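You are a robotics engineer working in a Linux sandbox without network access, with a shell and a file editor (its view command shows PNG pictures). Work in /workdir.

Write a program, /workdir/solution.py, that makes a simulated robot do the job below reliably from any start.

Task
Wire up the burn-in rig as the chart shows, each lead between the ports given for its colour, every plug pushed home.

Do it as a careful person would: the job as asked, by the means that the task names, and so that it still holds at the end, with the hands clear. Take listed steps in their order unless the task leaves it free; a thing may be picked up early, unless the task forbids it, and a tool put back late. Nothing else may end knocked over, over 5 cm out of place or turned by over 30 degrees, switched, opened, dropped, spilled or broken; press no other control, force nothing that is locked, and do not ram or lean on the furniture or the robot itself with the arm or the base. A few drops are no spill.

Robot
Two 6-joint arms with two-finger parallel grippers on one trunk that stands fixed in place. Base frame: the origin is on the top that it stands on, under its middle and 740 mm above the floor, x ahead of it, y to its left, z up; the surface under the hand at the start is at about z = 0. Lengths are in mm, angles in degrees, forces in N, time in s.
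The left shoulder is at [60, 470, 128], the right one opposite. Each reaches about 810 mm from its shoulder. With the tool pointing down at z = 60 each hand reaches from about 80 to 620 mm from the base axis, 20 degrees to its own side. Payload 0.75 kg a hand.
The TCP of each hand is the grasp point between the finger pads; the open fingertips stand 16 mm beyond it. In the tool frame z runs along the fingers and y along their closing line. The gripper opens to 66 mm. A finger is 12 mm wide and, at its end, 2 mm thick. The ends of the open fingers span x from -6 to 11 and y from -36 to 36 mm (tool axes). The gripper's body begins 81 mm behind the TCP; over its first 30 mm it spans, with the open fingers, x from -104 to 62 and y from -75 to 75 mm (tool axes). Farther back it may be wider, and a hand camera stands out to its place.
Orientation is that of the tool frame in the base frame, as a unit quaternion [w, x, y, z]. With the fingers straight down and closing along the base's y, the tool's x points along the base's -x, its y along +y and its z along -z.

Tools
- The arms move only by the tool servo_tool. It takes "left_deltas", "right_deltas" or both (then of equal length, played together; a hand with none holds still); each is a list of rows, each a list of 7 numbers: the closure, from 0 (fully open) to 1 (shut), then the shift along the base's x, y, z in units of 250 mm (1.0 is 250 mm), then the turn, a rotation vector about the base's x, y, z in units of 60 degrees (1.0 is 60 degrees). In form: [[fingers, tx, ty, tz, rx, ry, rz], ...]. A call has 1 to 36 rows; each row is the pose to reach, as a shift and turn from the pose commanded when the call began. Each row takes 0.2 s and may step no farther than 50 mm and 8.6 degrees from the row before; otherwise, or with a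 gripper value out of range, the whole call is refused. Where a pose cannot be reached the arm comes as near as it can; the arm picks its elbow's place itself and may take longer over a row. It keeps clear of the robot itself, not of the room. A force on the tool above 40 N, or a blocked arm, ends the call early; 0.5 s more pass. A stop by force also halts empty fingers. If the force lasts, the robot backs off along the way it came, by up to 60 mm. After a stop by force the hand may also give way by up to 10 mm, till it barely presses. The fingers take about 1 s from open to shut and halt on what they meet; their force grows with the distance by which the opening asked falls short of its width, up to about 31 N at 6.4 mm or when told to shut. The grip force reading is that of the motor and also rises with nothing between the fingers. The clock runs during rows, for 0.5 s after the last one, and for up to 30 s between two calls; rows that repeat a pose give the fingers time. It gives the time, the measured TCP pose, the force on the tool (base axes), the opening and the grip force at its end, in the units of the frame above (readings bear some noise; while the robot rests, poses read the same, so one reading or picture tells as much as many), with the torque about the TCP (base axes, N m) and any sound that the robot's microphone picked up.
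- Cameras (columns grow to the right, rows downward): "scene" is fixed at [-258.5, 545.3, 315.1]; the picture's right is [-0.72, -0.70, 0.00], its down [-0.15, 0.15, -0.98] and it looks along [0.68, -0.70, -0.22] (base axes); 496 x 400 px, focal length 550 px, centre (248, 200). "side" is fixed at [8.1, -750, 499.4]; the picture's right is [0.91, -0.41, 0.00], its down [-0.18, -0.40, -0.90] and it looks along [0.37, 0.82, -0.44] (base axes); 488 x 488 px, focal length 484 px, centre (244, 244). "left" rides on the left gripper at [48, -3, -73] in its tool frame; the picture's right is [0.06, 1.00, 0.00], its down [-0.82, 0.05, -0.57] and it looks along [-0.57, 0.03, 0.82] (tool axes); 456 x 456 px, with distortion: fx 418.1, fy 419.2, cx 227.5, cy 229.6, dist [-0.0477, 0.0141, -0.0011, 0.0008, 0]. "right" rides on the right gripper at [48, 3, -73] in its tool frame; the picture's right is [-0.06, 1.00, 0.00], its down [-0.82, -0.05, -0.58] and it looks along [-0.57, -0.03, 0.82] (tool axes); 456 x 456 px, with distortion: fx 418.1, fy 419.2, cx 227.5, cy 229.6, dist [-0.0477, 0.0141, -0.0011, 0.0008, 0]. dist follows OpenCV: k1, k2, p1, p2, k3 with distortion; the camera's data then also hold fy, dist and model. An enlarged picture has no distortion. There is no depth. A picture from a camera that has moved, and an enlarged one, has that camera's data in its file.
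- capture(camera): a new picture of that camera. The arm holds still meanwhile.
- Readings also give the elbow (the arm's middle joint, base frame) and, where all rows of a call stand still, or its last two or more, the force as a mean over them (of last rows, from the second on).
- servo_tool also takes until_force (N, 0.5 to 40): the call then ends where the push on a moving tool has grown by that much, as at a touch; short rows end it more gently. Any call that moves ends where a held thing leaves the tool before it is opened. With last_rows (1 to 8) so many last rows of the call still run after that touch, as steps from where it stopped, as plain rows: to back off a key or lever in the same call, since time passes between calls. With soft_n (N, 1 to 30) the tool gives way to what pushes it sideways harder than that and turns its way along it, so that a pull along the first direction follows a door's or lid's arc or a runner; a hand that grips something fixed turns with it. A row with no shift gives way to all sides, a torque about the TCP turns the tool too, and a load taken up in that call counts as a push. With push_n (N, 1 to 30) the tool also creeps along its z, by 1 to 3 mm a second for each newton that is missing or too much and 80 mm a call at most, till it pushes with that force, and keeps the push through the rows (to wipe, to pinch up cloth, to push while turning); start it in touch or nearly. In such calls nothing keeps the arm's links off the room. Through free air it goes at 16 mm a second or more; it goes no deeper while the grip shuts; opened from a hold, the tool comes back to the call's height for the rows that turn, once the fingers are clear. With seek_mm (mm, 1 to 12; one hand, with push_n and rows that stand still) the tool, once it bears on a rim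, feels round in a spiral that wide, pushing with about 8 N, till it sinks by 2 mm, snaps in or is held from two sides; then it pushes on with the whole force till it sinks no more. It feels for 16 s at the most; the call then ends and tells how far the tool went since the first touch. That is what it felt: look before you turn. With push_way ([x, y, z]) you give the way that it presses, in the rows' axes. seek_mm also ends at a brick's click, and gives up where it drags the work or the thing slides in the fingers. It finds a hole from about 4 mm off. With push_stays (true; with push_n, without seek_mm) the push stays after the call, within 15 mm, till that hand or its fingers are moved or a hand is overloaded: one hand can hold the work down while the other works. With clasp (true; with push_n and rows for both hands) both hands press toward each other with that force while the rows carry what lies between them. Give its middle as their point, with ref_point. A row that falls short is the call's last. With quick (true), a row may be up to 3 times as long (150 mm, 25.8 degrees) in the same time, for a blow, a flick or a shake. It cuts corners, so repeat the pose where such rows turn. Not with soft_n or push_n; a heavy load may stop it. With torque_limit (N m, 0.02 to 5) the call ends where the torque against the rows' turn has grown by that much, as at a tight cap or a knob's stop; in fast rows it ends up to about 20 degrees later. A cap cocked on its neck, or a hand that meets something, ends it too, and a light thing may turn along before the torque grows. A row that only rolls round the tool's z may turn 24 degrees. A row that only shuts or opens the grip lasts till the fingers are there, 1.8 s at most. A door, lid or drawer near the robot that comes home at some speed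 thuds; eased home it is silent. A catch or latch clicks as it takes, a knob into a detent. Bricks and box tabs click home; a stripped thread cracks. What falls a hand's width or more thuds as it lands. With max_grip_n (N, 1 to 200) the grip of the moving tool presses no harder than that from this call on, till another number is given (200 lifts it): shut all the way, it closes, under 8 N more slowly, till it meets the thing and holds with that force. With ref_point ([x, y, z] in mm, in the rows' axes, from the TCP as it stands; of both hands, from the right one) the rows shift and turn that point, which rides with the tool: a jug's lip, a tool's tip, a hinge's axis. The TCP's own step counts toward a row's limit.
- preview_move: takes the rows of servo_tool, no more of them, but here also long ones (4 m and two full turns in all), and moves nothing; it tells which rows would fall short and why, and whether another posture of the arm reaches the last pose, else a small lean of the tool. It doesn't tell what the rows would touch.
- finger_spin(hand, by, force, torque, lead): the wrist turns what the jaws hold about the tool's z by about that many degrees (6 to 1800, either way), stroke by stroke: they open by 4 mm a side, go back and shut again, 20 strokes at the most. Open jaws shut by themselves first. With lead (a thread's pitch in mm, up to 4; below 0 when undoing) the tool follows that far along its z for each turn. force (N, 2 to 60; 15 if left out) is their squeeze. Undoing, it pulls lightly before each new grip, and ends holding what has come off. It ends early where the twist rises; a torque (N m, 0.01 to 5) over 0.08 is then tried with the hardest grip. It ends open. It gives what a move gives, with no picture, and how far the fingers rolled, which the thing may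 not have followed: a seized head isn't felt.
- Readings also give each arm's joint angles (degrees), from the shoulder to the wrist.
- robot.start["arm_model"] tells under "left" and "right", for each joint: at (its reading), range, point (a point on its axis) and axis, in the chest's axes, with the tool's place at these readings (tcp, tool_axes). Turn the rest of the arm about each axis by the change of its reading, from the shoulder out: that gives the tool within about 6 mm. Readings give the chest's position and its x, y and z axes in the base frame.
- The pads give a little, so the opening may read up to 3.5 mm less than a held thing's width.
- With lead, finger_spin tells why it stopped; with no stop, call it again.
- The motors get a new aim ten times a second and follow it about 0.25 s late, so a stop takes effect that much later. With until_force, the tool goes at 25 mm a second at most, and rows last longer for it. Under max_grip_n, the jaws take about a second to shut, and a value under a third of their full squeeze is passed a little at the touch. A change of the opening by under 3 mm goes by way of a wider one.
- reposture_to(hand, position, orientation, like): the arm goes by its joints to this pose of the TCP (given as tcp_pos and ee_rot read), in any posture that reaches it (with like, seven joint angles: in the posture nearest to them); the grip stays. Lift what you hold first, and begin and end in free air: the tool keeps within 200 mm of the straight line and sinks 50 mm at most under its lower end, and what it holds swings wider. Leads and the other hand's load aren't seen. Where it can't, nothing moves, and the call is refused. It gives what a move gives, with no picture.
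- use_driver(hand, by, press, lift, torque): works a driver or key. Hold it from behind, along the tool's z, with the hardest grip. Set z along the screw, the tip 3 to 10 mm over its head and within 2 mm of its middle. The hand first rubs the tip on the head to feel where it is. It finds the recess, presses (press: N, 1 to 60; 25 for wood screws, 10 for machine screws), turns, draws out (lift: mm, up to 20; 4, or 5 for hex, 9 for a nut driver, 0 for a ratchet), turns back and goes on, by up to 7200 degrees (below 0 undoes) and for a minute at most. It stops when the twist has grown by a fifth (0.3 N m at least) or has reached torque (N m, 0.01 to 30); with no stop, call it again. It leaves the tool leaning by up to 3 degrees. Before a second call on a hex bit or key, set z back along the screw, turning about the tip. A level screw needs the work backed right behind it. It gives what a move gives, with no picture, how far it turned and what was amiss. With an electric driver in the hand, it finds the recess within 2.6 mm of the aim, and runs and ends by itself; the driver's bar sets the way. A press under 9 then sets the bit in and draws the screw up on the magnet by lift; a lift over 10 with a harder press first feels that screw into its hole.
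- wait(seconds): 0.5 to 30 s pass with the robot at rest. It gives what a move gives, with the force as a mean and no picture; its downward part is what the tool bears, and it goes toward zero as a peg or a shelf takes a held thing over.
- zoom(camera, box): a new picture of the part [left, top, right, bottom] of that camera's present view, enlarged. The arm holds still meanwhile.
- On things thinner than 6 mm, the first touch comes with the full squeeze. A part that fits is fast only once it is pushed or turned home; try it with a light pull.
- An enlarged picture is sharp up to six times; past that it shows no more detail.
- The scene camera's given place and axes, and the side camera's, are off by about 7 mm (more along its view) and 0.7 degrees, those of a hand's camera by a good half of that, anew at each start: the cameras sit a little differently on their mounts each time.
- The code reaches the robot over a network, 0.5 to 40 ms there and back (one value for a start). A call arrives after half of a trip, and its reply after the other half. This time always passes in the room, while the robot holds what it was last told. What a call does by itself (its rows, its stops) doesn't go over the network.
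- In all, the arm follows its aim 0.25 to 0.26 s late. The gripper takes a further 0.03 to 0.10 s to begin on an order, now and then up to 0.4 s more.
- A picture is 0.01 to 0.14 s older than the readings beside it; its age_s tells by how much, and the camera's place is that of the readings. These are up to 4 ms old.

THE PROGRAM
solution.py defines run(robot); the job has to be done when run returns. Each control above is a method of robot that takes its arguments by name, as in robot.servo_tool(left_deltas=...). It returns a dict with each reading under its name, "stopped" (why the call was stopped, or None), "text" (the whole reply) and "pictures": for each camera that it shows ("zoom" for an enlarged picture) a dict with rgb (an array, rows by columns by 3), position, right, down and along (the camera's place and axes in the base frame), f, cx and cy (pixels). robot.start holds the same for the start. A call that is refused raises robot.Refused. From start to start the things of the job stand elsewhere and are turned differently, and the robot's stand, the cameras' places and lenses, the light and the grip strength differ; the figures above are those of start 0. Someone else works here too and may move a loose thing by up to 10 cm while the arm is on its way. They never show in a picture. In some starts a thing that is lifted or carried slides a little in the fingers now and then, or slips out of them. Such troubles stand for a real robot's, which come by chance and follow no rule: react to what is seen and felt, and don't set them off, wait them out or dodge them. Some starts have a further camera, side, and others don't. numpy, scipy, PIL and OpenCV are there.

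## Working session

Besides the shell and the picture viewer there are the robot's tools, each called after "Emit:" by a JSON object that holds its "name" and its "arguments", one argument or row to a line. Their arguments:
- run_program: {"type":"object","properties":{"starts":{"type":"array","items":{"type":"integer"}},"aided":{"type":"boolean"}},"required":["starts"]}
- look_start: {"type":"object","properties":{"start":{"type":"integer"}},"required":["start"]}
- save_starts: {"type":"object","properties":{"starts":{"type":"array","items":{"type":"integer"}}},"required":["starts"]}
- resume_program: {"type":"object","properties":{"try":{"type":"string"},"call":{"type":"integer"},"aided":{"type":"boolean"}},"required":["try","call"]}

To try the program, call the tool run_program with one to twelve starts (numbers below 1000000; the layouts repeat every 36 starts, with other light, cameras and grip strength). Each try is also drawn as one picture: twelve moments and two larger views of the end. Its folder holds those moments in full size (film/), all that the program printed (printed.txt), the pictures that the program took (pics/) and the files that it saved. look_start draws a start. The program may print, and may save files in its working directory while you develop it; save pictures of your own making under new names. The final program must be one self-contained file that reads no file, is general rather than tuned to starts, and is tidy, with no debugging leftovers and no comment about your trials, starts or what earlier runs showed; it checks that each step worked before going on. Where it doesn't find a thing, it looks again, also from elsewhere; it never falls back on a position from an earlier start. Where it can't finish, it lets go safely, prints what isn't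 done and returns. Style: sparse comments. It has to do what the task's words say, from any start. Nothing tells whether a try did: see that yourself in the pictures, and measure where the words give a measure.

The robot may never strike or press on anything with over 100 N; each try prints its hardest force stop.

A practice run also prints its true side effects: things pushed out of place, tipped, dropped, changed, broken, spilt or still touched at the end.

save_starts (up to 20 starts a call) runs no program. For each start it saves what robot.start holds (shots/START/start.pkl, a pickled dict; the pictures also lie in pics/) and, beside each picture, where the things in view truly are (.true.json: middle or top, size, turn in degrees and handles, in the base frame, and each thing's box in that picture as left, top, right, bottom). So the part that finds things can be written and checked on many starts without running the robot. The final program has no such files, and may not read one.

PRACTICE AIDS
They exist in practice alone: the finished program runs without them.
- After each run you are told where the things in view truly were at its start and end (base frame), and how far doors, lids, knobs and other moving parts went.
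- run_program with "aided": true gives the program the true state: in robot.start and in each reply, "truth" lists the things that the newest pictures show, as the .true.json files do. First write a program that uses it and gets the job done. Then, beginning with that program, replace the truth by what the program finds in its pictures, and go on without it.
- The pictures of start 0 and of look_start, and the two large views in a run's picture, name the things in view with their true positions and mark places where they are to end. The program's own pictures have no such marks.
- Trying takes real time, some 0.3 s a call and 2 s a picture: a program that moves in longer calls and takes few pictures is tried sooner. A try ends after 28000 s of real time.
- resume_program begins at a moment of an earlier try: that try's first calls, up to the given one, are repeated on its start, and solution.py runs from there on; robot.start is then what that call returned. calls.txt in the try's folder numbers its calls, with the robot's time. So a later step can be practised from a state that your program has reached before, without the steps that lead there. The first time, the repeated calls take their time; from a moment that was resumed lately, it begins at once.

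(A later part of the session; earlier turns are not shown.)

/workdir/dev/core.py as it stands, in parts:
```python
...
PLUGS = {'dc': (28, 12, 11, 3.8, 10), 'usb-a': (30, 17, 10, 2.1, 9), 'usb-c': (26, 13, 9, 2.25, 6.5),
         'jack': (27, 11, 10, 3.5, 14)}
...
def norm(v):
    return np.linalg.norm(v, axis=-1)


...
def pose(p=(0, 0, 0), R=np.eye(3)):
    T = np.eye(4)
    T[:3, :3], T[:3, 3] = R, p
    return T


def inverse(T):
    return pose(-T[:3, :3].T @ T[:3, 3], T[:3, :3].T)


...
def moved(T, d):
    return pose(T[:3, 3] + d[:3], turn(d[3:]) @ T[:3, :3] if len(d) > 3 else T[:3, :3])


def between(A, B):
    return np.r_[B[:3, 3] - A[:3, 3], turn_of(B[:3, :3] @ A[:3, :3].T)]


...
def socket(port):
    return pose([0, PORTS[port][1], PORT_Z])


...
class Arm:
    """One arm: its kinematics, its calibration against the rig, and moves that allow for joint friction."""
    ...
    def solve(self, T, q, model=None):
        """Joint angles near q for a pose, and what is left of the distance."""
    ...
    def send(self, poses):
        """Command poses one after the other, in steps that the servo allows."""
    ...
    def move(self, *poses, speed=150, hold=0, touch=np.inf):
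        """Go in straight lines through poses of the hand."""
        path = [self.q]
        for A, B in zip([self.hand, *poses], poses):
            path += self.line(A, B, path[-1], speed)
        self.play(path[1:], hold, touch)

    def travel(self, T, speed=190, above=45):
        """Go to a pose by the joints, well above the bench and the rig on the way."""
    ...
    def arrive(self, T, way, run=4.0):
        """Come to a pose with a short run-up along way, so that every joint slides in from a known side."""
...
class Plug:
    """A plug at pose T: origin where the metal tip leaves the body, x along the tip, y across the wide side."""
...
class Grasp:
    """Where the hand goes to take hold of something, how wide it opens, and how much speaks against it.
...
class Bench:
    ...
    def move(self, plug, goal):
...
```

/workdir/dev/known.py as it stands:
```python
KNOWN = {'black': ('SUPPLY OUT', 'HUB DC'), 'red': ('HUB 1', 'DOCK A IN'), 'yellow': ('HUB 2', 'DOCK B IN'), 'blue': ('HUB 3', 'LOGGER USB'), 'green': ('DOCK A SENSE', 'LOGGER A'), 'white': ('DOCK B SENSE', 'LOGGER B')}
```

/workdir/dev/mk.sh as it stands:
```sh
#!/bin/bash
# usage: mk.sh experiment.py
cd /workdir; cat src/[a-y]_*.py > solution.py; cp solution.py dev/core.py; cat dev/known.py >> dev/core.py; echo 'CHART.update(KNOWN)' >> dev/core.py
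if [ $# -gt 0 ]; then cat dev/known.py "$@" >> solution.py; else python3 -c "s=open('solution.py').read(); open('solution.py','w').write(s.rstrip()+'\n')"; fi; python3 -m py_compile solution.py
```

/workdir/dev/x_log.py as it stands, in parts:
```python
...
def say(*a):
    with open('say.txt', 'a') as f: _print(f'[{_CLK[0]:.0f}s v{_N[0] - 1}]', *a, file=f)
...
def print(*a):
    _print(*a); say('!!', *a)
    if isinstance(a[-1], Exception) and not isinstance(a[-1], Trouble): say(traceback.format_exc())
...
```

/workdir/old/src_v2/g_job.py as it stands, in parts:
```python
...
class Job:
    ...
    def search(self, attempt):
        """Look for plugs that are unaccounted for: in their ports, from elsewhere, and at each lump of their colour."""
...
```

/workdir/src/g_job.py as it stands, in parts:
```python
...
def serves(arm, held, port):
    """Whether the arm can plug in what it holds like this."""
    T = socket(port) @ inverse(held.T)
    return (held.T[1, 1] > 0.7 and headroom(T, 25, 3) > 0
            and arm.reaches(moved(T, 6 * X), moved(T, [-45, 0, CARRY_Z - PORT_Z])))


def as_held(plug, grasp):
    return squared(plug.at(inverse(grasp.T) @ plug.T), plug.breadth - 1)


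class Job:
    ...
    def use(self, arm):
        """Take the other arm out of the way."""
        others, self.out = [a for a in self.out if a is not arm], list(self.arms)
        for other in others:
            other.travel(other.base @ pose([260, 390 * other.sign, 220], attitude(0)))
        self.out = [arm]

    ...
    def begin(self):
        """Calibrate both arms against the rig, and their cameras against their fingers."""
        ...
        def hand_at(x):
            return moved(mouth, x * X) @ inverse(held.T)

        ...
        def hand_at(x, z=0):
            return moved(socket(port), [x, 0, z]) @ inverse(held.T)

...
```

View /workdir/v/sv.png

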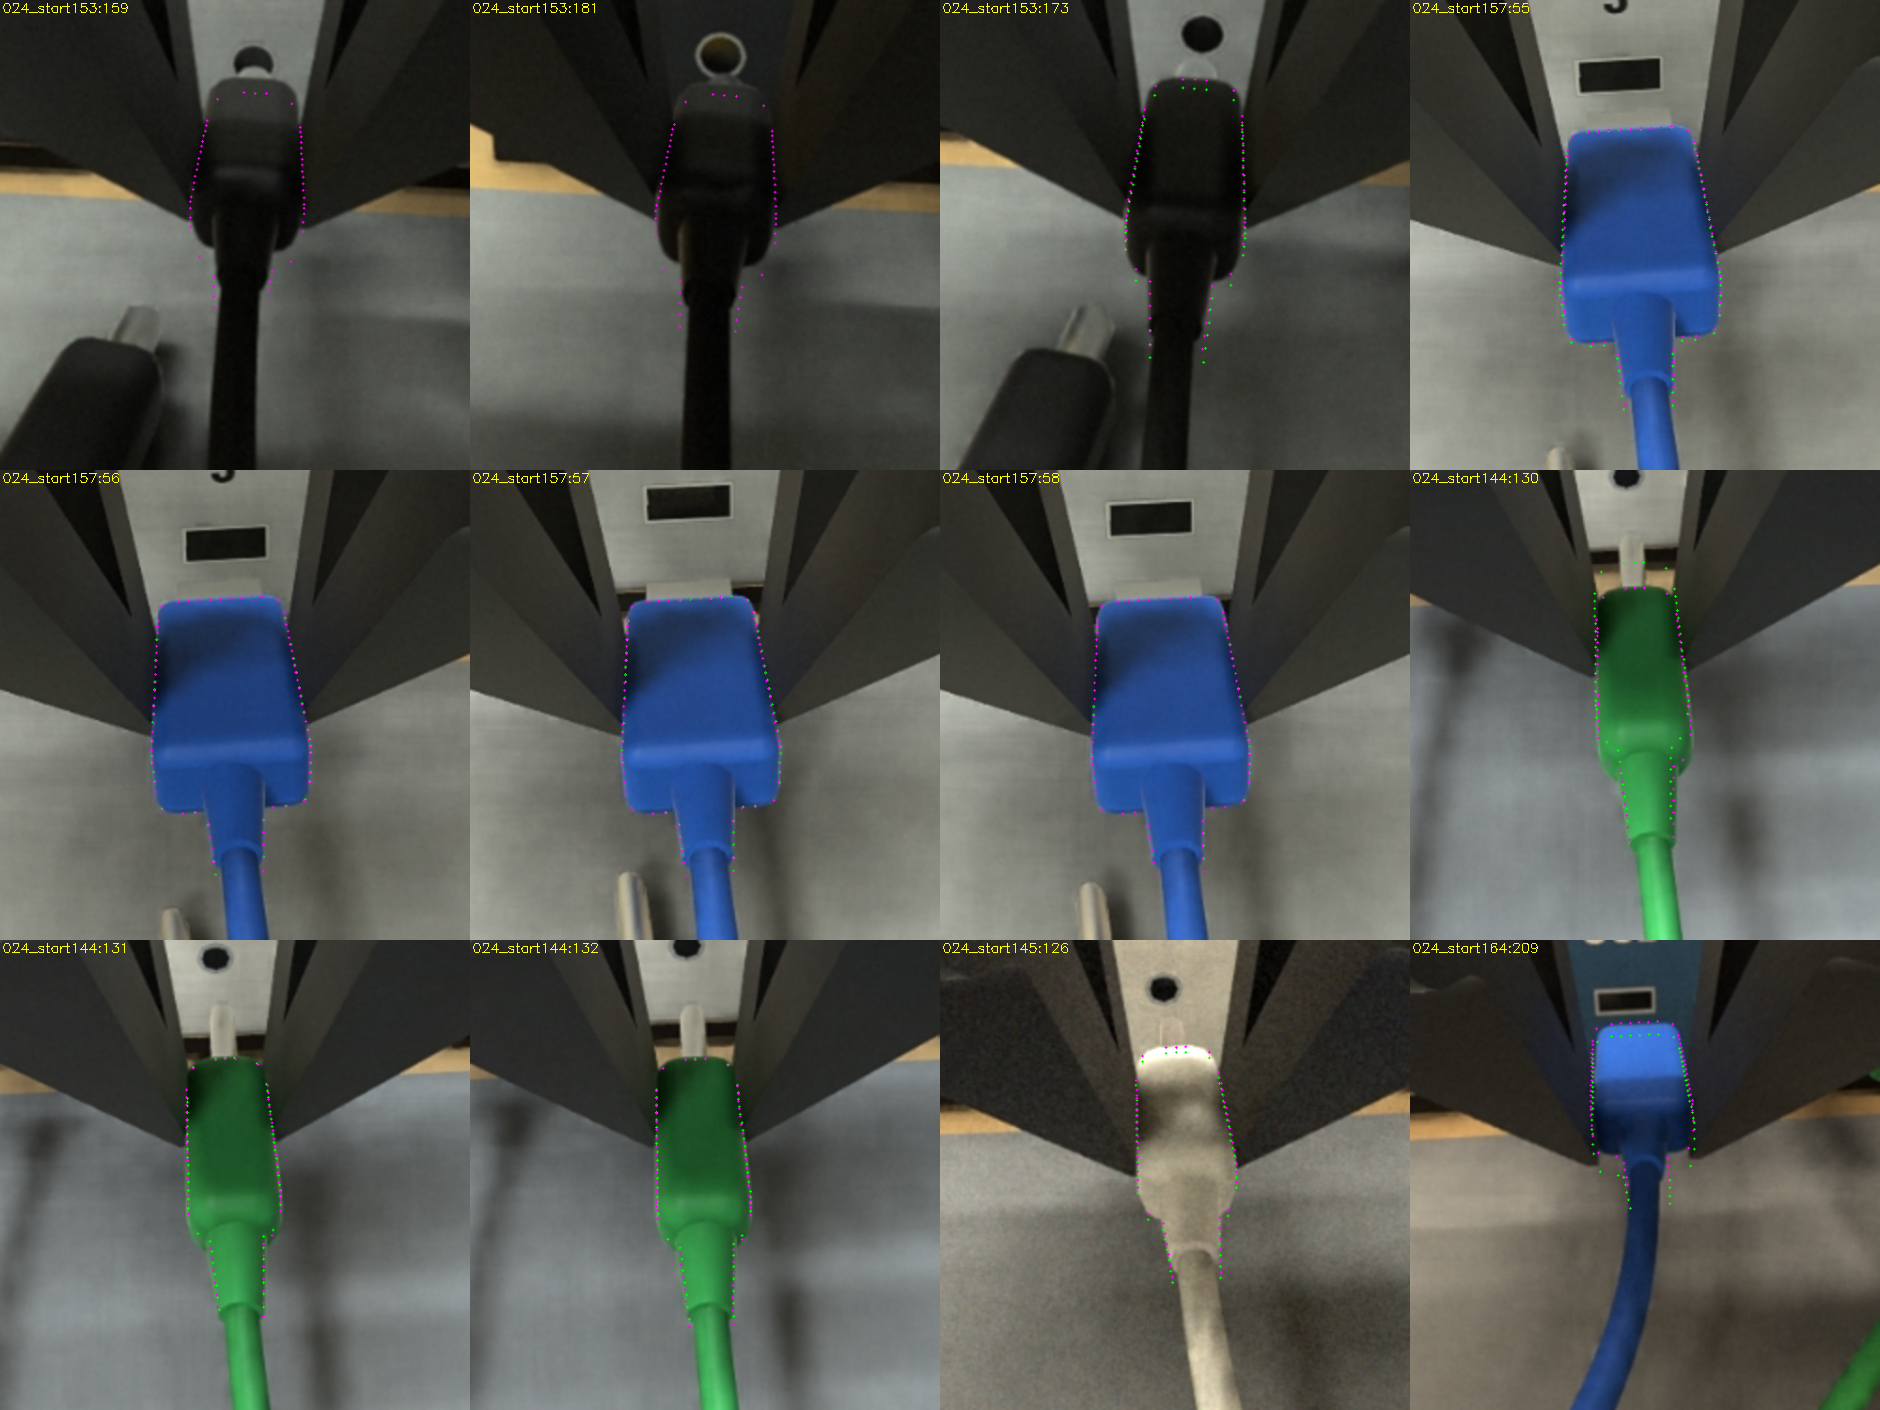

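```bash
cd /workdir && awk 'NR>=148 && NR<=185' runs/024_start157/calls.txt | cut -c1-260; python3 - <<'E'
import glob,re
import numpy as np
for f in sorted(glob.glob('/workdir/runs/02[2-4]_*/say.txt')):
    cur=[];t0=0
    for l in open(f):
        if 'PLAN' in l: plan=l.strip()[:60]
        if ' seen ' in l: arm=l.split()[3]
        if 'in hand' in l: cur=[]; t0=int(l[1:l.index('s')])
        if ' press ' in l: cur.append(l)
        if 'push failed' in l: print(f.split('/')[-2],arm,plan,'|',int(cur[0][1:cur[0].index('s')])-t0,cur[0].strip()[:70])
E
```

```text
148 264.3 s capture
149 266.0 s servo_tool
150 267.5 s servo_tool
151 269.1 s servo_tool
152 270.6 s servo_tool
153 272.2 s servo_tool
154 273.5 s servo_tool
155 274.8 s servo_tool
156 276.1 s servo_tool
157 277.5 s servo_tool
158 277.5 s capture
159 279.2 s servo_tool
160 280.8 s servo_tool
161 282.3 s servo_tool
162 283.8 s servo_tool
163 285.2 s servo_tool
164 286.5 s servo_tool
165 287.8 s servo_tool
166 289.2 s servo_tool
167 290.5 s servo_tool
168 291.8 s servo_tool
169 293.4 s servo_tool
170 293.4 s capture
171 295.3 s servo_tool
172 296.8 s servo_tool
173 298.3 s servo_tool
174 299.9 s servo_tool
175 301.4 s servo_tool
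176 302.8 s servo_tool
177 304.1 s servo_tool
178 305.4 s servo_tool
179 306.8 s servo_tool
180 308.1 s servo_tool
181 309.4 s servo_tool
182 310.9 s servo_tool
183 311.0 s capture
184 312.9 s servo_tool
185 314.4 s servo_tool
022_start12 right [1080s v207] PLAN bluc(-84,-54,99,m0.62) LOGGER USB  outlook | 4 [1119s v212]   press 3.0 [-7.7  1.1 -3.3 -0.1  0.7 -0.2] [-14.1  -0.7 
022_start19 right [188s v39] PLAN blua(-52,-81,-26) HUB 3  outlook 2.8 real 36 | 11 [241s v44]   press 3.0 [-8.8  3.5  2.9  0.3  0.8  0. ] [-11.9  -8.4   
022_start19 right [188s v39] PLAN blua(-52,-81,-26) HUB 3  outlook 2.8 real 36 | 11 [255s v45]   press 3.0 [-8.4  2.9  1.8  0.4  0.5  0.1] [-7.7 -0.2  2.3
022_start19 left [904s v159] PLAN yela(-128,285,10) HUB 2  outlook 0.0 real 1 | 11 [949s v164]   press 3.0 [-8.  -3.2  2.1 -0.2  0.5 -0.1] [-9.6  1.3  0.
022_start22 right [192s v38] PLAN redc(-98,-86,-44,m0.00) DOCK A IN  outlook 1 | 10 [231s v43]   press 3.0 [-5.3  3.   1.1  0.1  0.3  0.2] [-7.2 -1.1  0.3
022_start22 left [592s v110] PLAN yela(-114,287,29) HUB 2  outlook 1.4 real 1 | 11 [636s v115]   press 3.0 [-7.2 -3.2  1.7 -0.1  0.4  0. ] [-10.8   3.   
022_start23 right [515s v97] PLAN blua(-73,-168,-38) HUB 3  outlook 2.2 real 8 | 11 [564s v102]   press 3.0 [-8.2  3.3  4.1  0.5  0.6  0. ] [-10.5  -6.5  
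022_start23 right [515s v97] PLAN blua(-73,-168,-38) HUB 3  outlook 2.2 real 8 | 11 [577s v103]   press 3.0 [-7.7  1.6  3.8  0.   0.6  0.1] [-12.   -5.4  
022_start25 left [698s v134] PLAN blac(-108,109,3,m0.65) HUB DC  outlook 5.8  | 11 [740s v139]   press 3.0 [-1.1 -0.1  1.1 -0.5  0.1 -0.1] [-2.6 -0.2 -0.
022_start6 right [872s v165] PLAN redc(-116,-100,-51,m0.00) DOCK A IN  outloo | 5 [915s v173]   press 3.0 [-6.   2.5  0.2  0.3  0.7 -0. ] [-11.6  -6.   
022_start6 right [872s v165] PLAN redc(-116,-100,-51,m0.00) DOCK A IN  outloo | 10 [928s v174]   press 3.0 [-5.7  1.7  1.2  0.   0.6  0.1] [-10.4  -5.   
023_start111 left [599s v117] PLAN blac(-134,97,-29) SUPPLY OUT  outlook 2.8 r | 6 [641s v122]   press 3.0 [-2.6  0.9  0.2 -0.3  0.2  0.6] [-10.7   2.7  
023_start111 left [599s v117] PLAN blac(-134,97,-29) SUPPLY OUT  outlook 2.8 r | 4 [652s v123]   press 3.0 [-3.4 -0.3  0.9 -0.4 -0.   0. ] [-6.3  1.8  0.
023_start111 right [1204s v225] PLAN yelc(-97,-4,-83) DOCK B IN  outlook 1.5 re | 7 [1247s v230]   press 3.0 [-5.9  2.5  1.6  0.3  0.5  0.2] [-11.6  -2.3 
023_start128 right [960s v186] PLAN bluc(-90,-192,-45,m0.00) LOGGER USB  outloo | 11 [1010s v194]   press 3.0 [-8.7  1.9 -4.1 -0.1  1.   0.1] [-19.9  -2.2 
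023_start128 right [960s v186] PLAN bluc(-90,-192,-45,m0.00) LOGGER USB  outloo | 11 [1028s v195]   press 3.0 [ 0.6 -0.8  1.5 -0.1  0.4 -0. ] [-13.7  -1.9 
023_start128 right [960s v186] PLAN bluc(-90,-192,-45,m0.00) LOGGER USB  outloo | 6 [1041s v196]   press 3.0 [ 4.5 -1.9  1.8  0.3 -0.1 -0.4] [-3.3 -1.6 -0
023_start128 right [960s v186] PLAN bluc(-90,-192,-45,m0.00) LOGGER USB  outloo | 9 [1057s v197]   press 3.0 [ 4.9 -0.2  2.5  0.  -0.4 -0.2] [-2.7 -3.  -0
023_start128 right [960s v186] PLAN bluc(-90,-192,-45,m0.00) LOGGER USB  outloo | 4 [1068s v198]   press 3.0 [ 5.8 -2.4  1.8  0.1 -0.3 -0.3] [-3.7 -2.2  0
023_start134 right [917s v180] PLAN grek(-65,103,52,m0.00) DOCK A SENSE  outloo | 8 [965s v188]   press 3.0 [-12.9   2.7   0.9   0.1   0.5   0.2] [-13.1  
023_start138 right [266s v60] PLAN blua(-108,-147,-34) HUB 3  outlook 6.1 real  | 10 [320s v65]   press 3.0 [-8.7  3.   4.   0.4  0.9 -0.3] [-12.5  -9.1   
023_start139 right [443s v86] PLAN redc(-137,-86,-55,m0.00) DOCK A IN  outlook  | 11 [496s v94]   press 3.0 [-5.7  2.8  0.7  0.2  0.4  0.1] [-11.9  -3.5   
023_start139 right [443s v86] PLAN redc(-137,-86,-55,m0.00) DOCK A IN  outlook  | 11 [509s v95]   press 3.0 [-5.4  2.   1.6  0.   0.4  0. ] [-11.4  -2.8   
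023_start139 right [678s v123] PLAN grek(-168,-55,-97,m0.00) LOGGER A  outlook  | 5 [712s v128]   press 3.0 [-14.1   0.1  -2.7  -0.3   1.   -0. ] [-16.5  
024_start144 right [636s v122] PLAN grek(-110,97,61,m0.00) DOCK A SENSE  outloo | 6 [685s v130]   press 3.0 [-11.    2.   -0.6   0.1   0.8   0.4] [-9.7 -2
024_start144 right [636s v122] PLAN grek(-110,97,61,m0.00) DOCK A SENSE  outloo | 7 [699s v131]   press 3.0 [-11.4   0.6   0.6  -0.1   1.    0. ] [-10.7  
024_start145 right [662s v118] PLAN whik(-200,-127,77,m0.00) DOCK B SENSE  outl | 5 [704s v126]   press 3.0 [-13.8   1.   -0.5   0.1   0.6  -0.3] [-16.1  
024_start157 right [224s v50] PLAN blua(-120,-148,-1) HUB 3  outlook 2.3 real 4 | 11 [275s v55]   press 3.0 [-8.3  4.8  6.5  0.6 -0.   0.3] [-11.3  -3.5   
024_start157 right [224s v50] PLAN blua(-120,-148,-1) HUB 3  outlook 2.3 real 4 | 8 [286s v56]   press 3.0 [-7.9  3.   2.2  0.1  0.5  0.1] [-14.1  -8.3   
024_start157 right [224s v50] PLAN blua(-120,-148,-1) HUB 3  outlook 2.3 real 4 | 11 [304s v57]   press 3.0 [-7.5  3.1  1.7  0.1  0.4  0.2] [-11.4  -6.8   
024_start164 right [1058s v201] PLAN bluc(-90,-193,-45,m0.00) LOGGER USB  outlo | 11 [1108s v209]   press 3.0 [-8.9  1.8 -4.1  0.2  1.  -0.1] [-22.   -3.9 
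024_start177 right [1067s v195] PLAN blua(-256,-81,97,m0.00) HUB 3  outlook 0.2 | 11 [1116s v203]   press 3.0 [-8.7  3.1  1.8  0.3  0.6  0.2] [-10.5  -7.  
```

```bash
cd /workdir && cat > dev/x_arr.py <<'E'
np.set_printoptions(linewidth=220, suppress=True, precision=2)
def run(robot):
    job = Job(robot); job.begin()
    f = Arm.follow
    def g(s, path, hold, touch):
        f(s, path, hold, touch)
        qc = s.solve(s.command, s.q, s.chain)[0]
        print('  n', len(path), 'miss', between(s.hand_at(path[-1])[0], s.hand)[:3], 'dq', s.q - path[-1], 'cmd-q', qc - s.q, 'lag', s.lag[6:])
    Arm.follow = g
    for arm, port in ((job.arms[1], 'HUB 3'), (job.arms[1], 'DOCK A IN'), (job.arms[0], 'HUB 2')):
        job.use(arm); arm.opening = 16
        plug = Plug('blue', 'usb-a', pose([-100, 0, 5])); held = as_held(plug, Grasp(plug.middle, 0, 25))
        at = lambda x, z=0: moved(socket(port), [x, 0, z]) @ inverse(held.T)
        if not serves(arm, held, port): print('no', port); continue
        arm.travel(at(-45, 41)); arm.move(at(-33), at(-23), speed=60, hold=1)
        q = arm.solve(at(-11), arm.q)[0]
        print(port, 'q', q, 'd', q - arm.solve(at(-15), q)[0])
        for k in range(5): arm.arrive(at(-11), X)
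        arm.send([arm.command] * 8); print('  wait', between(at(-11), arm.hand)[:3])
        arm.move(at(-5), speed=10, touch=0)
        arm.move(at(-23), speed=30, hold=1)
        for k in range(3): arm.arrive(at(-11), X)
        arm.move(at(-45, 41))
E
dev/mk.sh dev/x_arr.py
```

```text
(no output)
```

Emit:
{"name": "run_program", "arguments": {
  "starts": [157,19],
  "aided": true
}}

```text
start 157: the program ran to its end; ended at 107 s after 65 calls; force stops 0; side effects: none; picture: runs/025_start157/film.png
truly, at the start (base frame, mm): black lead middle [257.0, -17.0, 2.0]; black plug middle [345.0, 66.0, 6.0], turned -58.0 degrees; black plug middle [369.0, 27.0, 6.0], turned -58.0 degrees; red lead middle [214.0, -143.0, 2.0]; red plug middle [331.0, -111.0, 5.0], turned -86.0 degrees; red plug middle [335.0, -157.0, 5.0], turned -86.0 degrees; yellow lead middle [300.0, 118.0, 2.0]; yellow plug middle [377.0, 208.0, 5.0], turned -52.0 degrees; yellow plug middle [407.0, 173.0, 5.0], turned -52.0 degrees; blue lead middle [236.0, -252.0, 2.0]; blue plug middle [354.0, -231.0, 5.0], turned -91.0 degrees; blue plug middle [354.0, -277.0, 5.0], turned -91.0 degrees; green lead middle [256.0, -83.0, 4.0]; green plug middle [364.0, -37.0, 5.0], turned -80.0 degrees; green plug middle [380.0, -76.0, 5.0], turned -82.0 degrees; white lead middle [196.0, -316.0, 2.0]
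truly, at the end (base frame, mm): black lead middle [257.0, -17.0, 2.0]; black plug middle [345.0, 66.0, 6.0], turned -58.0 degrees; black plug middle [369.0, 27.0, 6.0], turned -58.0 degrees; red lead middle [214.0, -143.0, 2.0]; red plug middle [331.0, -111.0, 5.0], turned -86.0 degrees; red plug middle [335.0, -157.0, 5.0], turned -86.0 degrees; yellow lead middle [300.0, 118.0, 2.0]; yellow plug middle [377.0, 208.0, 5.0], turned -52.0 degrees; yellow plug middle [407.0, 173.0, 5.0], turned -52.0 degrees; blue lead middle [236.0, -252.0, 2.0]; blue plug middle [354.0, -231.0, 5.0], turned -91.0 degrees; blue plug middle [354.0, -277.0, 5.0], turned -91.0 degrees; green lead middle [256.0, -83.0, 4.0]; green plug middle [364.0, -37.0, 5.0], turned -80.0 degrees; green plug middle [380.0, -76.0, 5.0], turned -82.0 degrees; white lead middle [196.0, -316.0, 2.0]
27  0.07  0.38  0.02  0.1  -0.05 -0.04  0.01  0.05]
HUB 2 q [ 56.41  42.64  65.04 -24.29  60.37  62.  ] d [-0.36  0.49 -0.9   0.16  0.24 -0.56]
  n 5 miss [0.82 1.07 2.16] dq [-0.2  -0.31  0.1   0.28  0.03 -0.42] cmd-q [ 0.07 -0.17 -0.94 -0.07  0.25  0.1 ] lag [ 0.13  0.94  0.58  0.17  0.31  0.25  0.26  0.07  0.36  0.09  0.15 -0.08 -0.11  0.01  0.16]
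  n 5 miss [-0.08 -0.44  0.68] dq [ 0.03 -0.1   0.09 -0.04 -0.16  0.02] cmd-q [-0.07 -0.28 -0.94  0.1   0.39 -0.1 ] lag [ 0.13  0.94  0.58  0.17  0.32  0.25  0.26  0.07  0.35  0.08  0.16 -0.09 -0.09  0.03  0.16]
  n 5 miss [-0.29 -0.24  0.48] dq [ 0.04 -0.01 -0.07  0.01  0.11  0.18] cmd-q [-0.09 -0.33 -0.82  0.07  0.19 -0.26] lag [ 0.13  0.94  0.58  0.17  0.32  0.26  0.26  0.07  0.36  0.06  0.16 -0.07 -0.09  0.01  0.11]
  n 5 miss [ 0.71 -0.83  1.08] dq [ 0.03  0.06 -0.26 -0.16  0.04 -0.12] cmd-q [-0.1  -0.38 -0.64  0.23  0.24 -0.04] lag [ 0.13  0.94  0.58  0.17  0.31  0.26  0.26  0.07  0.35  0.05  0.14 -0.02 -0.05  0.01  0.13]
  n 5 miss [-0.98 -0.07 -1.32] dq [ 0.09  0.12  0.01 -0.01  0.11 -0.07] cmd-q [-0.17 -0.46 -0.83  0.13  0.16 -0.06] lag [ 0.13  0.94  0.58  0.17  0.31  0.25  0.26  0.07  0.36  0.03  0.12 -0.03 -0.05 -0.01  0.13]
  wait [-0.69 -0.36 -1.02]
  n 4 miss [-0.1   0.16  0.77] dq [-0.01 -0.12  0.06  0.04  0.01 -0.1 ] cmd-q [-0.1  -0.27 -0.89  0.08  0.2  -0.02] lag [ 0.13  0.94  0.58  0.17  0.31  0.25  0.26  0.07  0.36  0.03  0.12 -0.03 -0.05 -0.01  0.13]
  n 3 miss [-0.35  0.97 -6.72] dq [-0.01  0.71 -0.06 -0.04  0.05  0.18] cmd-q [ 0.18 -2.94  0.41 -0.19 -0.43  0.21] lag [ 0.13  1.05  0.58  0.17  0.32  0.24  0.28  0.07  0.37  0.03 -0.02 -0.01 -0.03 -0.02  0.07]
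  n 6 miss [ 0.12 -0.13  1.28] dq [ 0.03 -0.07 -0.09 -0.09  0.12  0.19] cmd-q [-0.13 -0.44 -0.72  0.22  0.12 -0.35] lag [ 0.13  1.05  0.58  0.17  0.31  0.25  0.27  0.07  0.38  0.02 -0.    0.02 -0.   -0.05  0.01]
  n 5 miss [-0.38 -0.45  0.28] dq [ 0.03 -0.08  0.09  0.07 -0.13 -0.03] cmd-q [-0.14 -0.41 -0.83  0.1   0.31 -0.22] lag [ 0.14  1.05  0.58  0.17  0.31  0.25  0.27  0.06  0.37  0.01  0.01 -0.   -0.02 -0.02  0.01]
  n 5 miss [-0.19 -0.64  1.08] dq [ 0.05  0.01 -0.24  0.05  0.22  0.  ] cmd-q [-0.18 -0.46 -0.56  0.1   0.03 -0.24] lag [ 0.14  1.05  0.57  0.17  0.31  0.25  0.27  0.06  0.38 -0.01  0.01  0.05 -0.03 -0.06  0.01]
  n 2 miss [-1.22 -1.93 -4.48] dq [ 0.16  0.75 -0.56  0.2   0.28 -0.1 ] cmd-q [-0.02 -3.24  0.95 -0.18 -0.08  0.36] lag [ 0.13  1.1   0.6   0.17  0.31  0.26  0.28  0.06  0.38 -0.02 -0.08  0.1  -0.03 -0.07  0.02]

start 19: the program ran to its end; ended at 87 s after 51 calls; force stops 0; side effects: none; picture: runs/025_start19/film.png
truly, at the start (base frame, mm): black lead middle [291.0, 211.0, 2.0]; black plug middle [409.0, 241.0, 6.0], turned -88.0 degrees; black plug middle [407.0, 195.0, 6.0], turned -84.0 degrees; red lead middle [257.0, -40.0, 2.0]; red plug middle [376.0, -62.0, 5.0], turned -110.0 degrees; red plug middle [360.0, -103.0, 5.0], turned -119.0 degrees; yellow lead middle [236.0, 215.0, 3.0]; yellow plug middle [348.0, 254.0, 5.0], turned -84.0 degrees; yellow plug middle [354.0, 209.0, 5.0], turned -85.0 degrees; blue lead middle [297.0, -61.0, 4.0]; blue plug middle [421.0, -116.0, 5.0], turned -117.0 degrees; blue plug middle [362.0, -145.0, 5.0], turned -118.0 degrees; green lead middle [289.0, 128.0, 2.0]; green plug middle [411.0, 127.0, 5.0], turned -101.0 degrees; green plug middle [402.0, 82.0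, 5.0], turned -101.0 degrees; white lead middle [278.0, -213.0, 2.0]
truly, at the end (base frame, mm): black lead middle [291.0, 211.0, 2.0]; black plug middle [409.0, 241.0, 6.0], turned -88.0 degrees; black plug middle [407.0, 195.0, 6.0], turned -84.0 degrees; red lead middle [257.0, -40.0, 2.0]; red plug middle [376.0, -62.0, 5.0], turned -110.0 degrees; red plug middle [360.0, -103.0, 5.0], turned -119.0 degrees; yellow lead middle [236.0, 215.0, 3.0]; yellow plug middle [348.0, 254.0, 5.0], turned -84.0 degrees; yellow plug middle [354.0, 209.0, 5.0], turned -85.0 degrees; blue lead middle [297.0, -61.0, 4.0]; blue plug middle [421.0, -116.0, 5.0], turned -117.0 degrees; blue plug middle [362.0, -145.0, 5.0], turned -118.0 degrees; green lead middle [289.0, 128.0, 2.0]; green plug middle [411.0, 127.0, 5.0], turned -101.0 degrees; green plug middle [402.0, 82.0, 5.0], turned -101.0 degrees; white lead middle [278.0, -213.0, 2.0]
27  0.12  0.3   0.06  0.08 -0.04 -0.05  0.04  0.05]
HUB 2 q [ 52.79  33.6   80.93 -24.04  51.69  68.57] d [-0.37  0.43 -0.78  0.19  0.17 -0.57]
  n 5 miss [ 0.98 -0.68  0.98] dq [-0.03  0.15 -0.47  0.07  0.31 -0.19] cmd-q [-0.08 -0.34 -0.61  0.1  -0.04 -0.05] lag [ 0.16  0.98  0.53  0.18  0.19  0.22  0.25  0.12  0.32  0.06  0.05  0.08 -0.06 -0.03  0.08]
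  n 5 miss [-0.7  -1.38 -1.02] dq [ 0.19  0.22 -0.17 -0.13  0.05  0.25] cmd-q [-0.28 -0.46 -0.65  0.23  0.06 -0.35] lag [ 0.17  0.98  0.52  0.19  0.19  0.23  0.25  0.12  0.34  0.    0.01  0.12 -0.03 -0.04  0.02]
  n 5 miss [ 0.    0.23 -0.7 ] dq [ 0.05  0.16 -0.14 -0.17  0.24  0.1 ] cmd-q [-0.22 -0.45 -0.64  0.31 -0.13 -0.29] lag [ 0.17  0.97  0.51  0.19  0.18  0.23  0.25  0.12  0.36 -0.01 -0.01  0.13  0.   -0.08  0.  ]
  n 5 miss [-1.09  0.94 -3.83] dq [ 0.    0.17  0.44 -0.   -0.37 -0.07] cmd-q [-0.18 -0.54 -1.13  0.2   0.37 -0.16] lag [ 0.17  0.97  0.52  0.19  0.19  0.23  0.26  0.12  0.34 -0.01 -0.04  0.05  0.   -0.01  0.02]
  n 5 miss [-0.02 -0.78 -1.14] dq [ 0.    0.18 -0.12  0.14 -0.1  -0.17] cmd-q [-0.18 -0.58 -0.72  0.07  0.22 -0.06] lag [ 0.17  0.97  0.52  0.19  0.19  0.23  0.26  0.12  0.32 -0.01 -0.06  0.07 -0.02  0.01  0.05]
  wait [ 0.48 -1.08 -0.64]
  n 3 miss [0.56 1.1  1.86] dq [-0.2  -0.4   0.33  0.22 -0.28 -0.28] cmd-q [ 0.02 -0.05 -1.13 -0.09  0.41  0.11] lag [ 0.17  0.97  0.52  0.19  0.19  0.23  0.26  0.12  0.32 -0.01 -0.06  0.07 -0.02  0.01  0.05]
  n 4 miss [-0.34  1.04 -1.5 ] dq [-0.02  0.12  0.04  0.03  0.18  0.05] cmd-q [ 0.18 -2.47  0.21 -0.24 -0.41  0.23] lag [ 0.17  1.    0.52  0.19  0.21  0.22  0.27  0.12  0.34 -0.   -0.08  0.05 -0.03 -0.03  0.03]
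  n 5 miss [-0.62 -0.59  2.98] dq [ 0.09 -0.25 -0.17  0.11  0.37 -0.  ] cmd-q [-0.26 -0.18 -0.67  0.06 -0.23 -0.2 ] lag [ 0.17  1.01  0.51  0.18  0.19  0.22  0.26  0.12  0.36 -0.03 -0.02  0.08 -0.05 -0.12  0.02]
  n 5 miss [ 0.01 -0.3   0.68] dq [ 0.04 -0.19  0.28 -0.23 -0.38  0.02] cmd-q [-0.24 -0.19 -1.01  0.35  0.35 -0.21] lag [ 0.17  1.02  0.52  0.19  0.2   0.22  0.26  0.12  0.35 -0.04  0.02  0.02  0.   -0.04  0.02]
  n 5 miss [ 0.18 -0.4   1.15] dq [-0.09 -0.15 -0.01  0.33 -0.12 -0.28] cmd-q [-0.12 -0.18 -0.83 -0.11  0.22  0.06] lag [ 0.17  1.03  0.52  0.19  0.2   0.22  0.26  0.11  0.33 -0.02  0.04  0.02 -0.06 -0.    0.08]
  n 2 miss [-0.74  0.62 -1.99] dq [-0.05 -0.09  0.52  0.13 -0.52  0.08] cmd-q [ 0.2  -2.2  -0.31 -0.01  0.65  0.22] lag [ 0.17  1.02  0.5   0.19  0.21  0.21  0.26  0.12  0.32 -0.01  0.04 -0.04 -0.05  0.05  0.05]
```

```bash
cd /workdir && head -32 runs/025_start157/printed.txt | cut -c1-125; head -17 runs/025_start19/printed.txt | cut -c1-125
```

```text
  n 12 miss [ 0.55  0.77 -0.19] dq [-0.09 -0.06  0.14  0.2  -0.49 -0.2 ] cmd-q [ 0.25 -0.35 -0.9  -0.4   0.17  0.46] lag [ 0.
  n 5 miss [-0.19 -0.02 -0.76] dq [-0.    0.17 -0.21  0.12  0.23 -0.13] cmd-q [-0.17 -0.54 -0.71  0.03  0.13 -0.12] lag [ 0.1
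HUB 3 q [ 58.17  45.76  58.62 -26.51  63.91  60.37] d [-0.35  0.53 -0.99  0.16  0.29 -0.55]
  n 5 miss [ 0.55 -0.11  1.04] dq [-0.12 -0.2   0.18  0.18 -0.26 -0.1 ] cmd-q [-0.06 -0.3  -0.91 -0.04  0.44 -0.1 ] lag [ 0.1
  n 5 miss [ 0.53 -0.62  0.3 ] dq [-0.1  -0.11  0.13  0.06 -0.1  -0.06] cmd-q [-0.03 -0.32 -0.95  0.    0.39 -0.1 ] lag [ 0.1
  n 5 miss [ 0.73 -0.41  0.6 ] dq [-0.1  -0.04 -0.05  0.07  0.03 -0.  ] cmd-q [ 0.   -0.34 -0.83 -0.02  0.3  -0.14] lag [ 0.1
  n 5 miss [-0.27 -0.41 -1.28] dq [ 0.09 -0.02  0.35 -0.38 -0.25  0.15] cmd-q [-0.16 -0.41 -1.14  0.38  0.52 -0.27] lag [ 0.1
  n 5 miss [-0.18  1.    1.53] dq [ 0.13  0.15 -0.55 -0.13  0.5  -0.12] cmd-q [-0.23 -0.51 -0.45  0.25 -0.1  -0.08] lag [ 0.1
  wait [0.13 1.01 1.53]
  n 4 miss [-1.11  0.28 -0.69] dq [ 0.16 -0.06  0.28 -0.23 -0.15  0.43] cmd-q [-0.3  -0.35 -1.1   0.39  0.11 -0.59] lag [ 0.1
  n 3 miss [-1.1  -1.33 -8.38] dq [ 0.04  0.82 -0.01  0.    0.13  0.16] cmd-q [ 0.2  -3.06  0.24 -0.2  -0.33  0.19] lag [ 0.1
  n 6 miss [-0.38  0.07  0.85] dq [ 0.08 -0.1   0.06 -0.14  0.06  0.01] cmd-q [-0.22 -0.43 -0.86  0.29  0.16 -0.22] lag [ 0.1
  n 5 miss [ 0.03 -2.05 -3.03] dq [-0.07 -0.19  1.   -0.32 -0.74  0.42] cmd-q [-0.17 -0.5  -0.81  0.21  0.18 -0.21] lag [ 0.1
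  n 5 miss [0.84 2.75 4.52] dq [ 0.01  0.33 -1.56  0.46  1.04 -0.5 ] cmd-q [-0.18 -0.42 -0.91  0.2   0.23 -0.22] lag [ 0.18  
  n 2 miss [ 0.12 -1.04 -5.67] dq [-0.05  0.35  0.44 -0.11 -0.41  0.21] cmd-q [ 0.2  -2.86 -0.06 -0.06  0.48  0.12] lag [ 0.1
  n 4 miss [-0.46 -2.13 -1.14] dq [-0.04 -0.07  0.33 -0.12  0.15 -0.02] cmd-q [-0.16 -2.44 -0.08 -0.08 -0.35 -0.05] lag [ 0.1
  n 5 miss [-0.75 -0.63  1.1 ] dq [ 0.09 -0.26  0.28 -0.23  0.02  0.3 ] cmd-q [-0.23 -0.1  -1.13  0.39  0.17 -0.46] lag [ 0.1
DOCK A IN q [ 54.94  36.61  75.59 -27.76  55.51  60.75] d [-0.37  0.45 -0.81  0.18  0.19 -0.56]
  n 5 miss [-1.1   0.6   2.08] dq [ 0.11 -0.31  0.14  0.07  0.01 -0.14] cmd-q [-0.25 -0.06 -1.05  0.18  0.18 -0.19] lag [ 0.1
  n 5 miss [-1.01  0.66 -0.05] dq [ 0.15 -0.01  0.04 -0.1   0.02  0.37] cmd-q [-0.32 -0.22 -1.01  0.27  0.16 -0.54] lag [ 0.1
  n 5 miss [ 0.25  0.64 -0.6 ] dq [-0.    0.04  0.07 -0.01 -0.33 -0.21] cmd-q [-0.21 -0.27 -1.04  0.23  0.46 -0.15] lag [ 0.1
  n 5 miss [ 1.15 -0.91 -2.28] dq [-0.18  0.06  0.4  -0.1  -0.68 -0.07] cmd-q [-0.05 -0.3  -1.36  0.31  0.84 -0.22] lag [ 0.1
  n 5 miss [ 0.61 -0.76 -0.83] dq [-0.24  0.09 -0.11  0.54  0.06 -0.57] cmd-q [ 0.03 -0.35 -0.98 -0.23  0.3   0.23] lag [ 0.1
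  wait [ 1.02 -0.42 -0.4 ]
  n 3 miss [1.17 0.49 2.19] dq [-0.13 -0.05 -0.37  0.3   0.18 -0.37] cmd-q [-0.   -0.23 -0.68 -0.52  0.15  0.23] lag [ 0.18  
  n 4 miss [ 1.31  0.2  -1.92] dq [-0.15  0.42 -0.42  0.21  0.11 -0.06] cmd-q [ 0.35 -2.85  0.38 -0.4  -0.25  0.38] lag [ 0.1
  n 5 miss [ 0.   -0.53  1.99] dq [-0.04 -0.42  0.4  -0.07 -0.3   0.11] cmd-q [-0.08  0.08 -1.32  0.19  0.57 -0.27] lag [ 0.1
  n 5 miss [-0.41  0.73 -0.08] dq [ 0.17  0.1  -0.1  -0.3   0.11  0.46] cmd-q [-0.26 -0.29 -0.99  0.41  0.28 -0.62] lag [ 0.1
  n 5 miss [ 0.43 -0.52 -2.15] dq [-0.17  0.17  0.06  0.31 -0.22 -0.4 ] cmd-q [-0.01 -0.38 -1.11 -0.06  0.54  0.04] lag [ 0.1
  n 2 miss [-0.58  1.06 -0.82] dq [ 0.11  0.11 -0.02 -0.03 -0.13 -0.01] cmd-q [ 0.15 -2.65  0.09  0.01  0.51  0.29] lag [ 0.1
  n 14 miss [-3.19 -0.67  3.61] dq [-0.02 -0.94 -0.03  0.16  0.49 -0.03] cmd-q [ 0.   -1.    0.17  0.07  0.05 -0.17] lag [ 0.
  n 14 miss [-1.21 -2.87  0.42] dq [ 0.24  0.17 -0.35  0.04 -0.04  0.02] cmd-q [ 0.09 -0.53 -0.61 -0.24 -0.3   0.39] lag [ 0.
no HUB 3
  n 12 miss [0.09 0.95 3.78] dq [-0.01 -0.32 -0.13  0.16 -0.03 -0.26] cmd-q [ 0.14 -0.34 -0.48 -0.33 -0.25  0.39] lag [ 0.16 
  n 5 miss [0.24 0.48 2.4 ] dq [ 0.01 -0.22 -0.01 -0.02 -0.03 -0.01] cmd-q [-0.17 -0.33 -0.53  0.17  0.21 -0.16] lag [ 0.16  
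DOCK A IN q [ 58.68  45.48  59.51 -28.17  62.78  59.97] d [-0.35  0.53 -0.99  0.16  0.29 -0.56]
  n 5 miss [0.82 1.23 1.41] dq [-0.01  0.28 -0.82  0.15  0.5  -0.27] cmd-q [-0.16 -0.52 -0.15  0.08 -0.1  -0.04] lag [ 0.15  
  n 5 miss [-2.05 -1.8  -5.59] dq [ 0.09  0.26  0.51 -0.06 -0.    0.1 ] cmd-q [-0.24 -0.73 -0.84  0.17  0.05 -0.2 ] lag [ 0.1
  n 5 miss [-0.59 -1.14 -5.17] dq [-0.13  0.26  0.39  0.34 -0.35 -0.21] cmd-q [-0.06 -0.86 -0.89 -0.18  0.37  0.06] lag [ 0.1
  n 5 miss [-0.97 -0.8  -4.73] dq [-0.01  0.19  0.5   0.08 -0.43  0.03] cmd-q [-0.13 -0.93 -1.05 -0.03  0.52 -0.1 ] lag [ 0.1
  n 5 miss [-0.37 -0.55 -2.75] dq [ 0.09  0.22  0.15 -0.33 -0.05  0.12] cmd-q [-0.23 -1.03 -0.85  0.35  0.26 -0.2 ] lag [ 0.1
  wait [ 0.05 -0.36 -2.26]
  n 4 miss [0.9  1.4  7.47] dq [-0.03 -0.24 -0.99  0.29  0.86 -0.28] cmd-q [-0.13 -0.63  0.25 -0.18 -0.64  0.16] lag [ 0.16  
  n 4 miss [ 0.49  1.18 -3.66] dq [-0.01  0.83 -0.91  0.21  0.45 -0.07] cmd-q [ 0.16 -3.27  0.88 -0.4  -0.61  0.31] lag [ 0.1
  n 5 miss [1.51 0.9  6.2 ] dq [-0.08 -0.56 -0.05 -0.03 -0.17 -0.13] cmd-q [-0.07 -0.27 -0.62  0.15  0.32 -0.03] lag [ 0.15  
  n 5 miss [-0.28  0.58  3.96] dq [-0.03 -0.37 -0.11  0.32  0.18 -0.13] cmd-q [-0.1  -0.21 -0.56 -0.16  0.06  0.01] lag [ 0.1
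  n 5 miss [0.16 0.97 3.56] dq [ 0.09 -0.22 -0.21 -0.15  0.16  0.29] cmd-q [-0.21 -0.23 -0.43  0.2   0.03 -0.35] lag [ 0.15  
  n 2 miss [ 0.32 -0.44 -2.64] dq [-0.05  0.39 -0.24  0.04  0.25 -0.31] cmd-q [ 0.21 -2.91  0.69  0.05 -0.09  0.53] lag [ 0.1
  n 15 miss [-0.86  0.53  0.92] dq [ 0.13 -0.34  0.07  0.09 -0.05  0.1 ] cmd-q [-0.23 -1.4   0.42  0.05  0.25 -0.23] lag [ 0.
```

```bash
cd /workdir/dev && python3 - <<'E'
from core import *
import glob,re
np.set_printoptions(linewidth=200,suppress=True,precision=1)
ok=[];bad=[]
for f in sorted(glob.glob('/workdir/runs/02[2-4]_*/say.txt')):
    cur=[]
    for l in open(f):
        m=re.search(r' seen \w+ \w+ (\S+)',l)
        if m: tip=PLUGS[m[1]][4]
        if 'in hand' in l: cur=[]
        m=re.search(r'press [\d.]+ \[([^\]]*)\]',l)
        if m: cur.append(np.array(m[1].split(),float)[:3]+[tip,0,0])
        if 'push failed' in l: bad.append(np.array(cur))
        if '   SEATED' in l: ok.append(np.array(cur))
print(len(ok),len(bad))
print('ok lateral',np.sort([norm(c[0,1:]) for c in ok])[-25:])
print('ok with lateral>1.7',[c[0].round(1).tolist() for c in ok if norm(c[0,1:])>1.7])
print('bad lateral',np.sort([norm(c[0,1:]) for c in bad]))
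print('ok depth',np.sort([c[0,0] for c in ok])[:25])
print('ok stalls',sorted(round(float(c[k,0]),1) for c in ok for k in range(len(c)-1) if c[k+1,0]-c[k,0]<.5)[:20])
print('bad stalls',sorted(round(float(c[0,0]),1) for c in bad if c[1,0]-c[0,0]<.5))
E
```

```text
432 32
ok lateral [1.2 1.2 1.2 1.2 1.3 1.3 1.3 1.3 1.3 1.3 1.3 1.3 1.3 1.4 1.4 1.4 1.5 1.5 1.6 1.6 1.7 1.9 1.9 1.9 2. ]
ok with lateral>1.7 [[4.4, 0.6, -1.8], [0.6, 0.2, -1.9], [1.3, 1.0, -1.4], [0.2, 2.0, 0.4], [0.9, 0.5, -1.8]]
bad lateral [0.8 0.9 0.9 1.1 1.1 1.7 2.1 2.1 2.5 2.5 2.6 2.6 2.7 2.8 2.9 3.  3.  3.2 3.4 3.5 3.5 3.6 3.6 3.7 3.8 4.1 4.5 4.5 4.5 5.  5.3 8.1]
ok depth [0.  0.2 0.3 0.6 0.9 0.9 1.  1.  1.1 1.1 1.1 1.2 1.2 1.3 1.3 1.3 1.4 1.4 1.5 1.5 1.5 1.5 1.5 1.7 1.7]
ok stalls [1.1, 1.4, 1.5, 4.2, 5.1, 5.4, 5.5, 5.5, 5.6, 5.8, 5.8, 5.8, 5.8, 5.9, 5.9, 5.9, 6.0, 6.5, 8.4, 12.4]
bad stalls [-1.2, -0.1, 0.2, 0.2, 0.3, 0.3, 0.5, 0.6, 0.6, 0.7, 0.8, 0.8, 0.8, 1.0, 1.1, 1.1, 1.1, 1.2, 1.3, 1.5, 1.8, 2.6, 3.0, 7.1]
```

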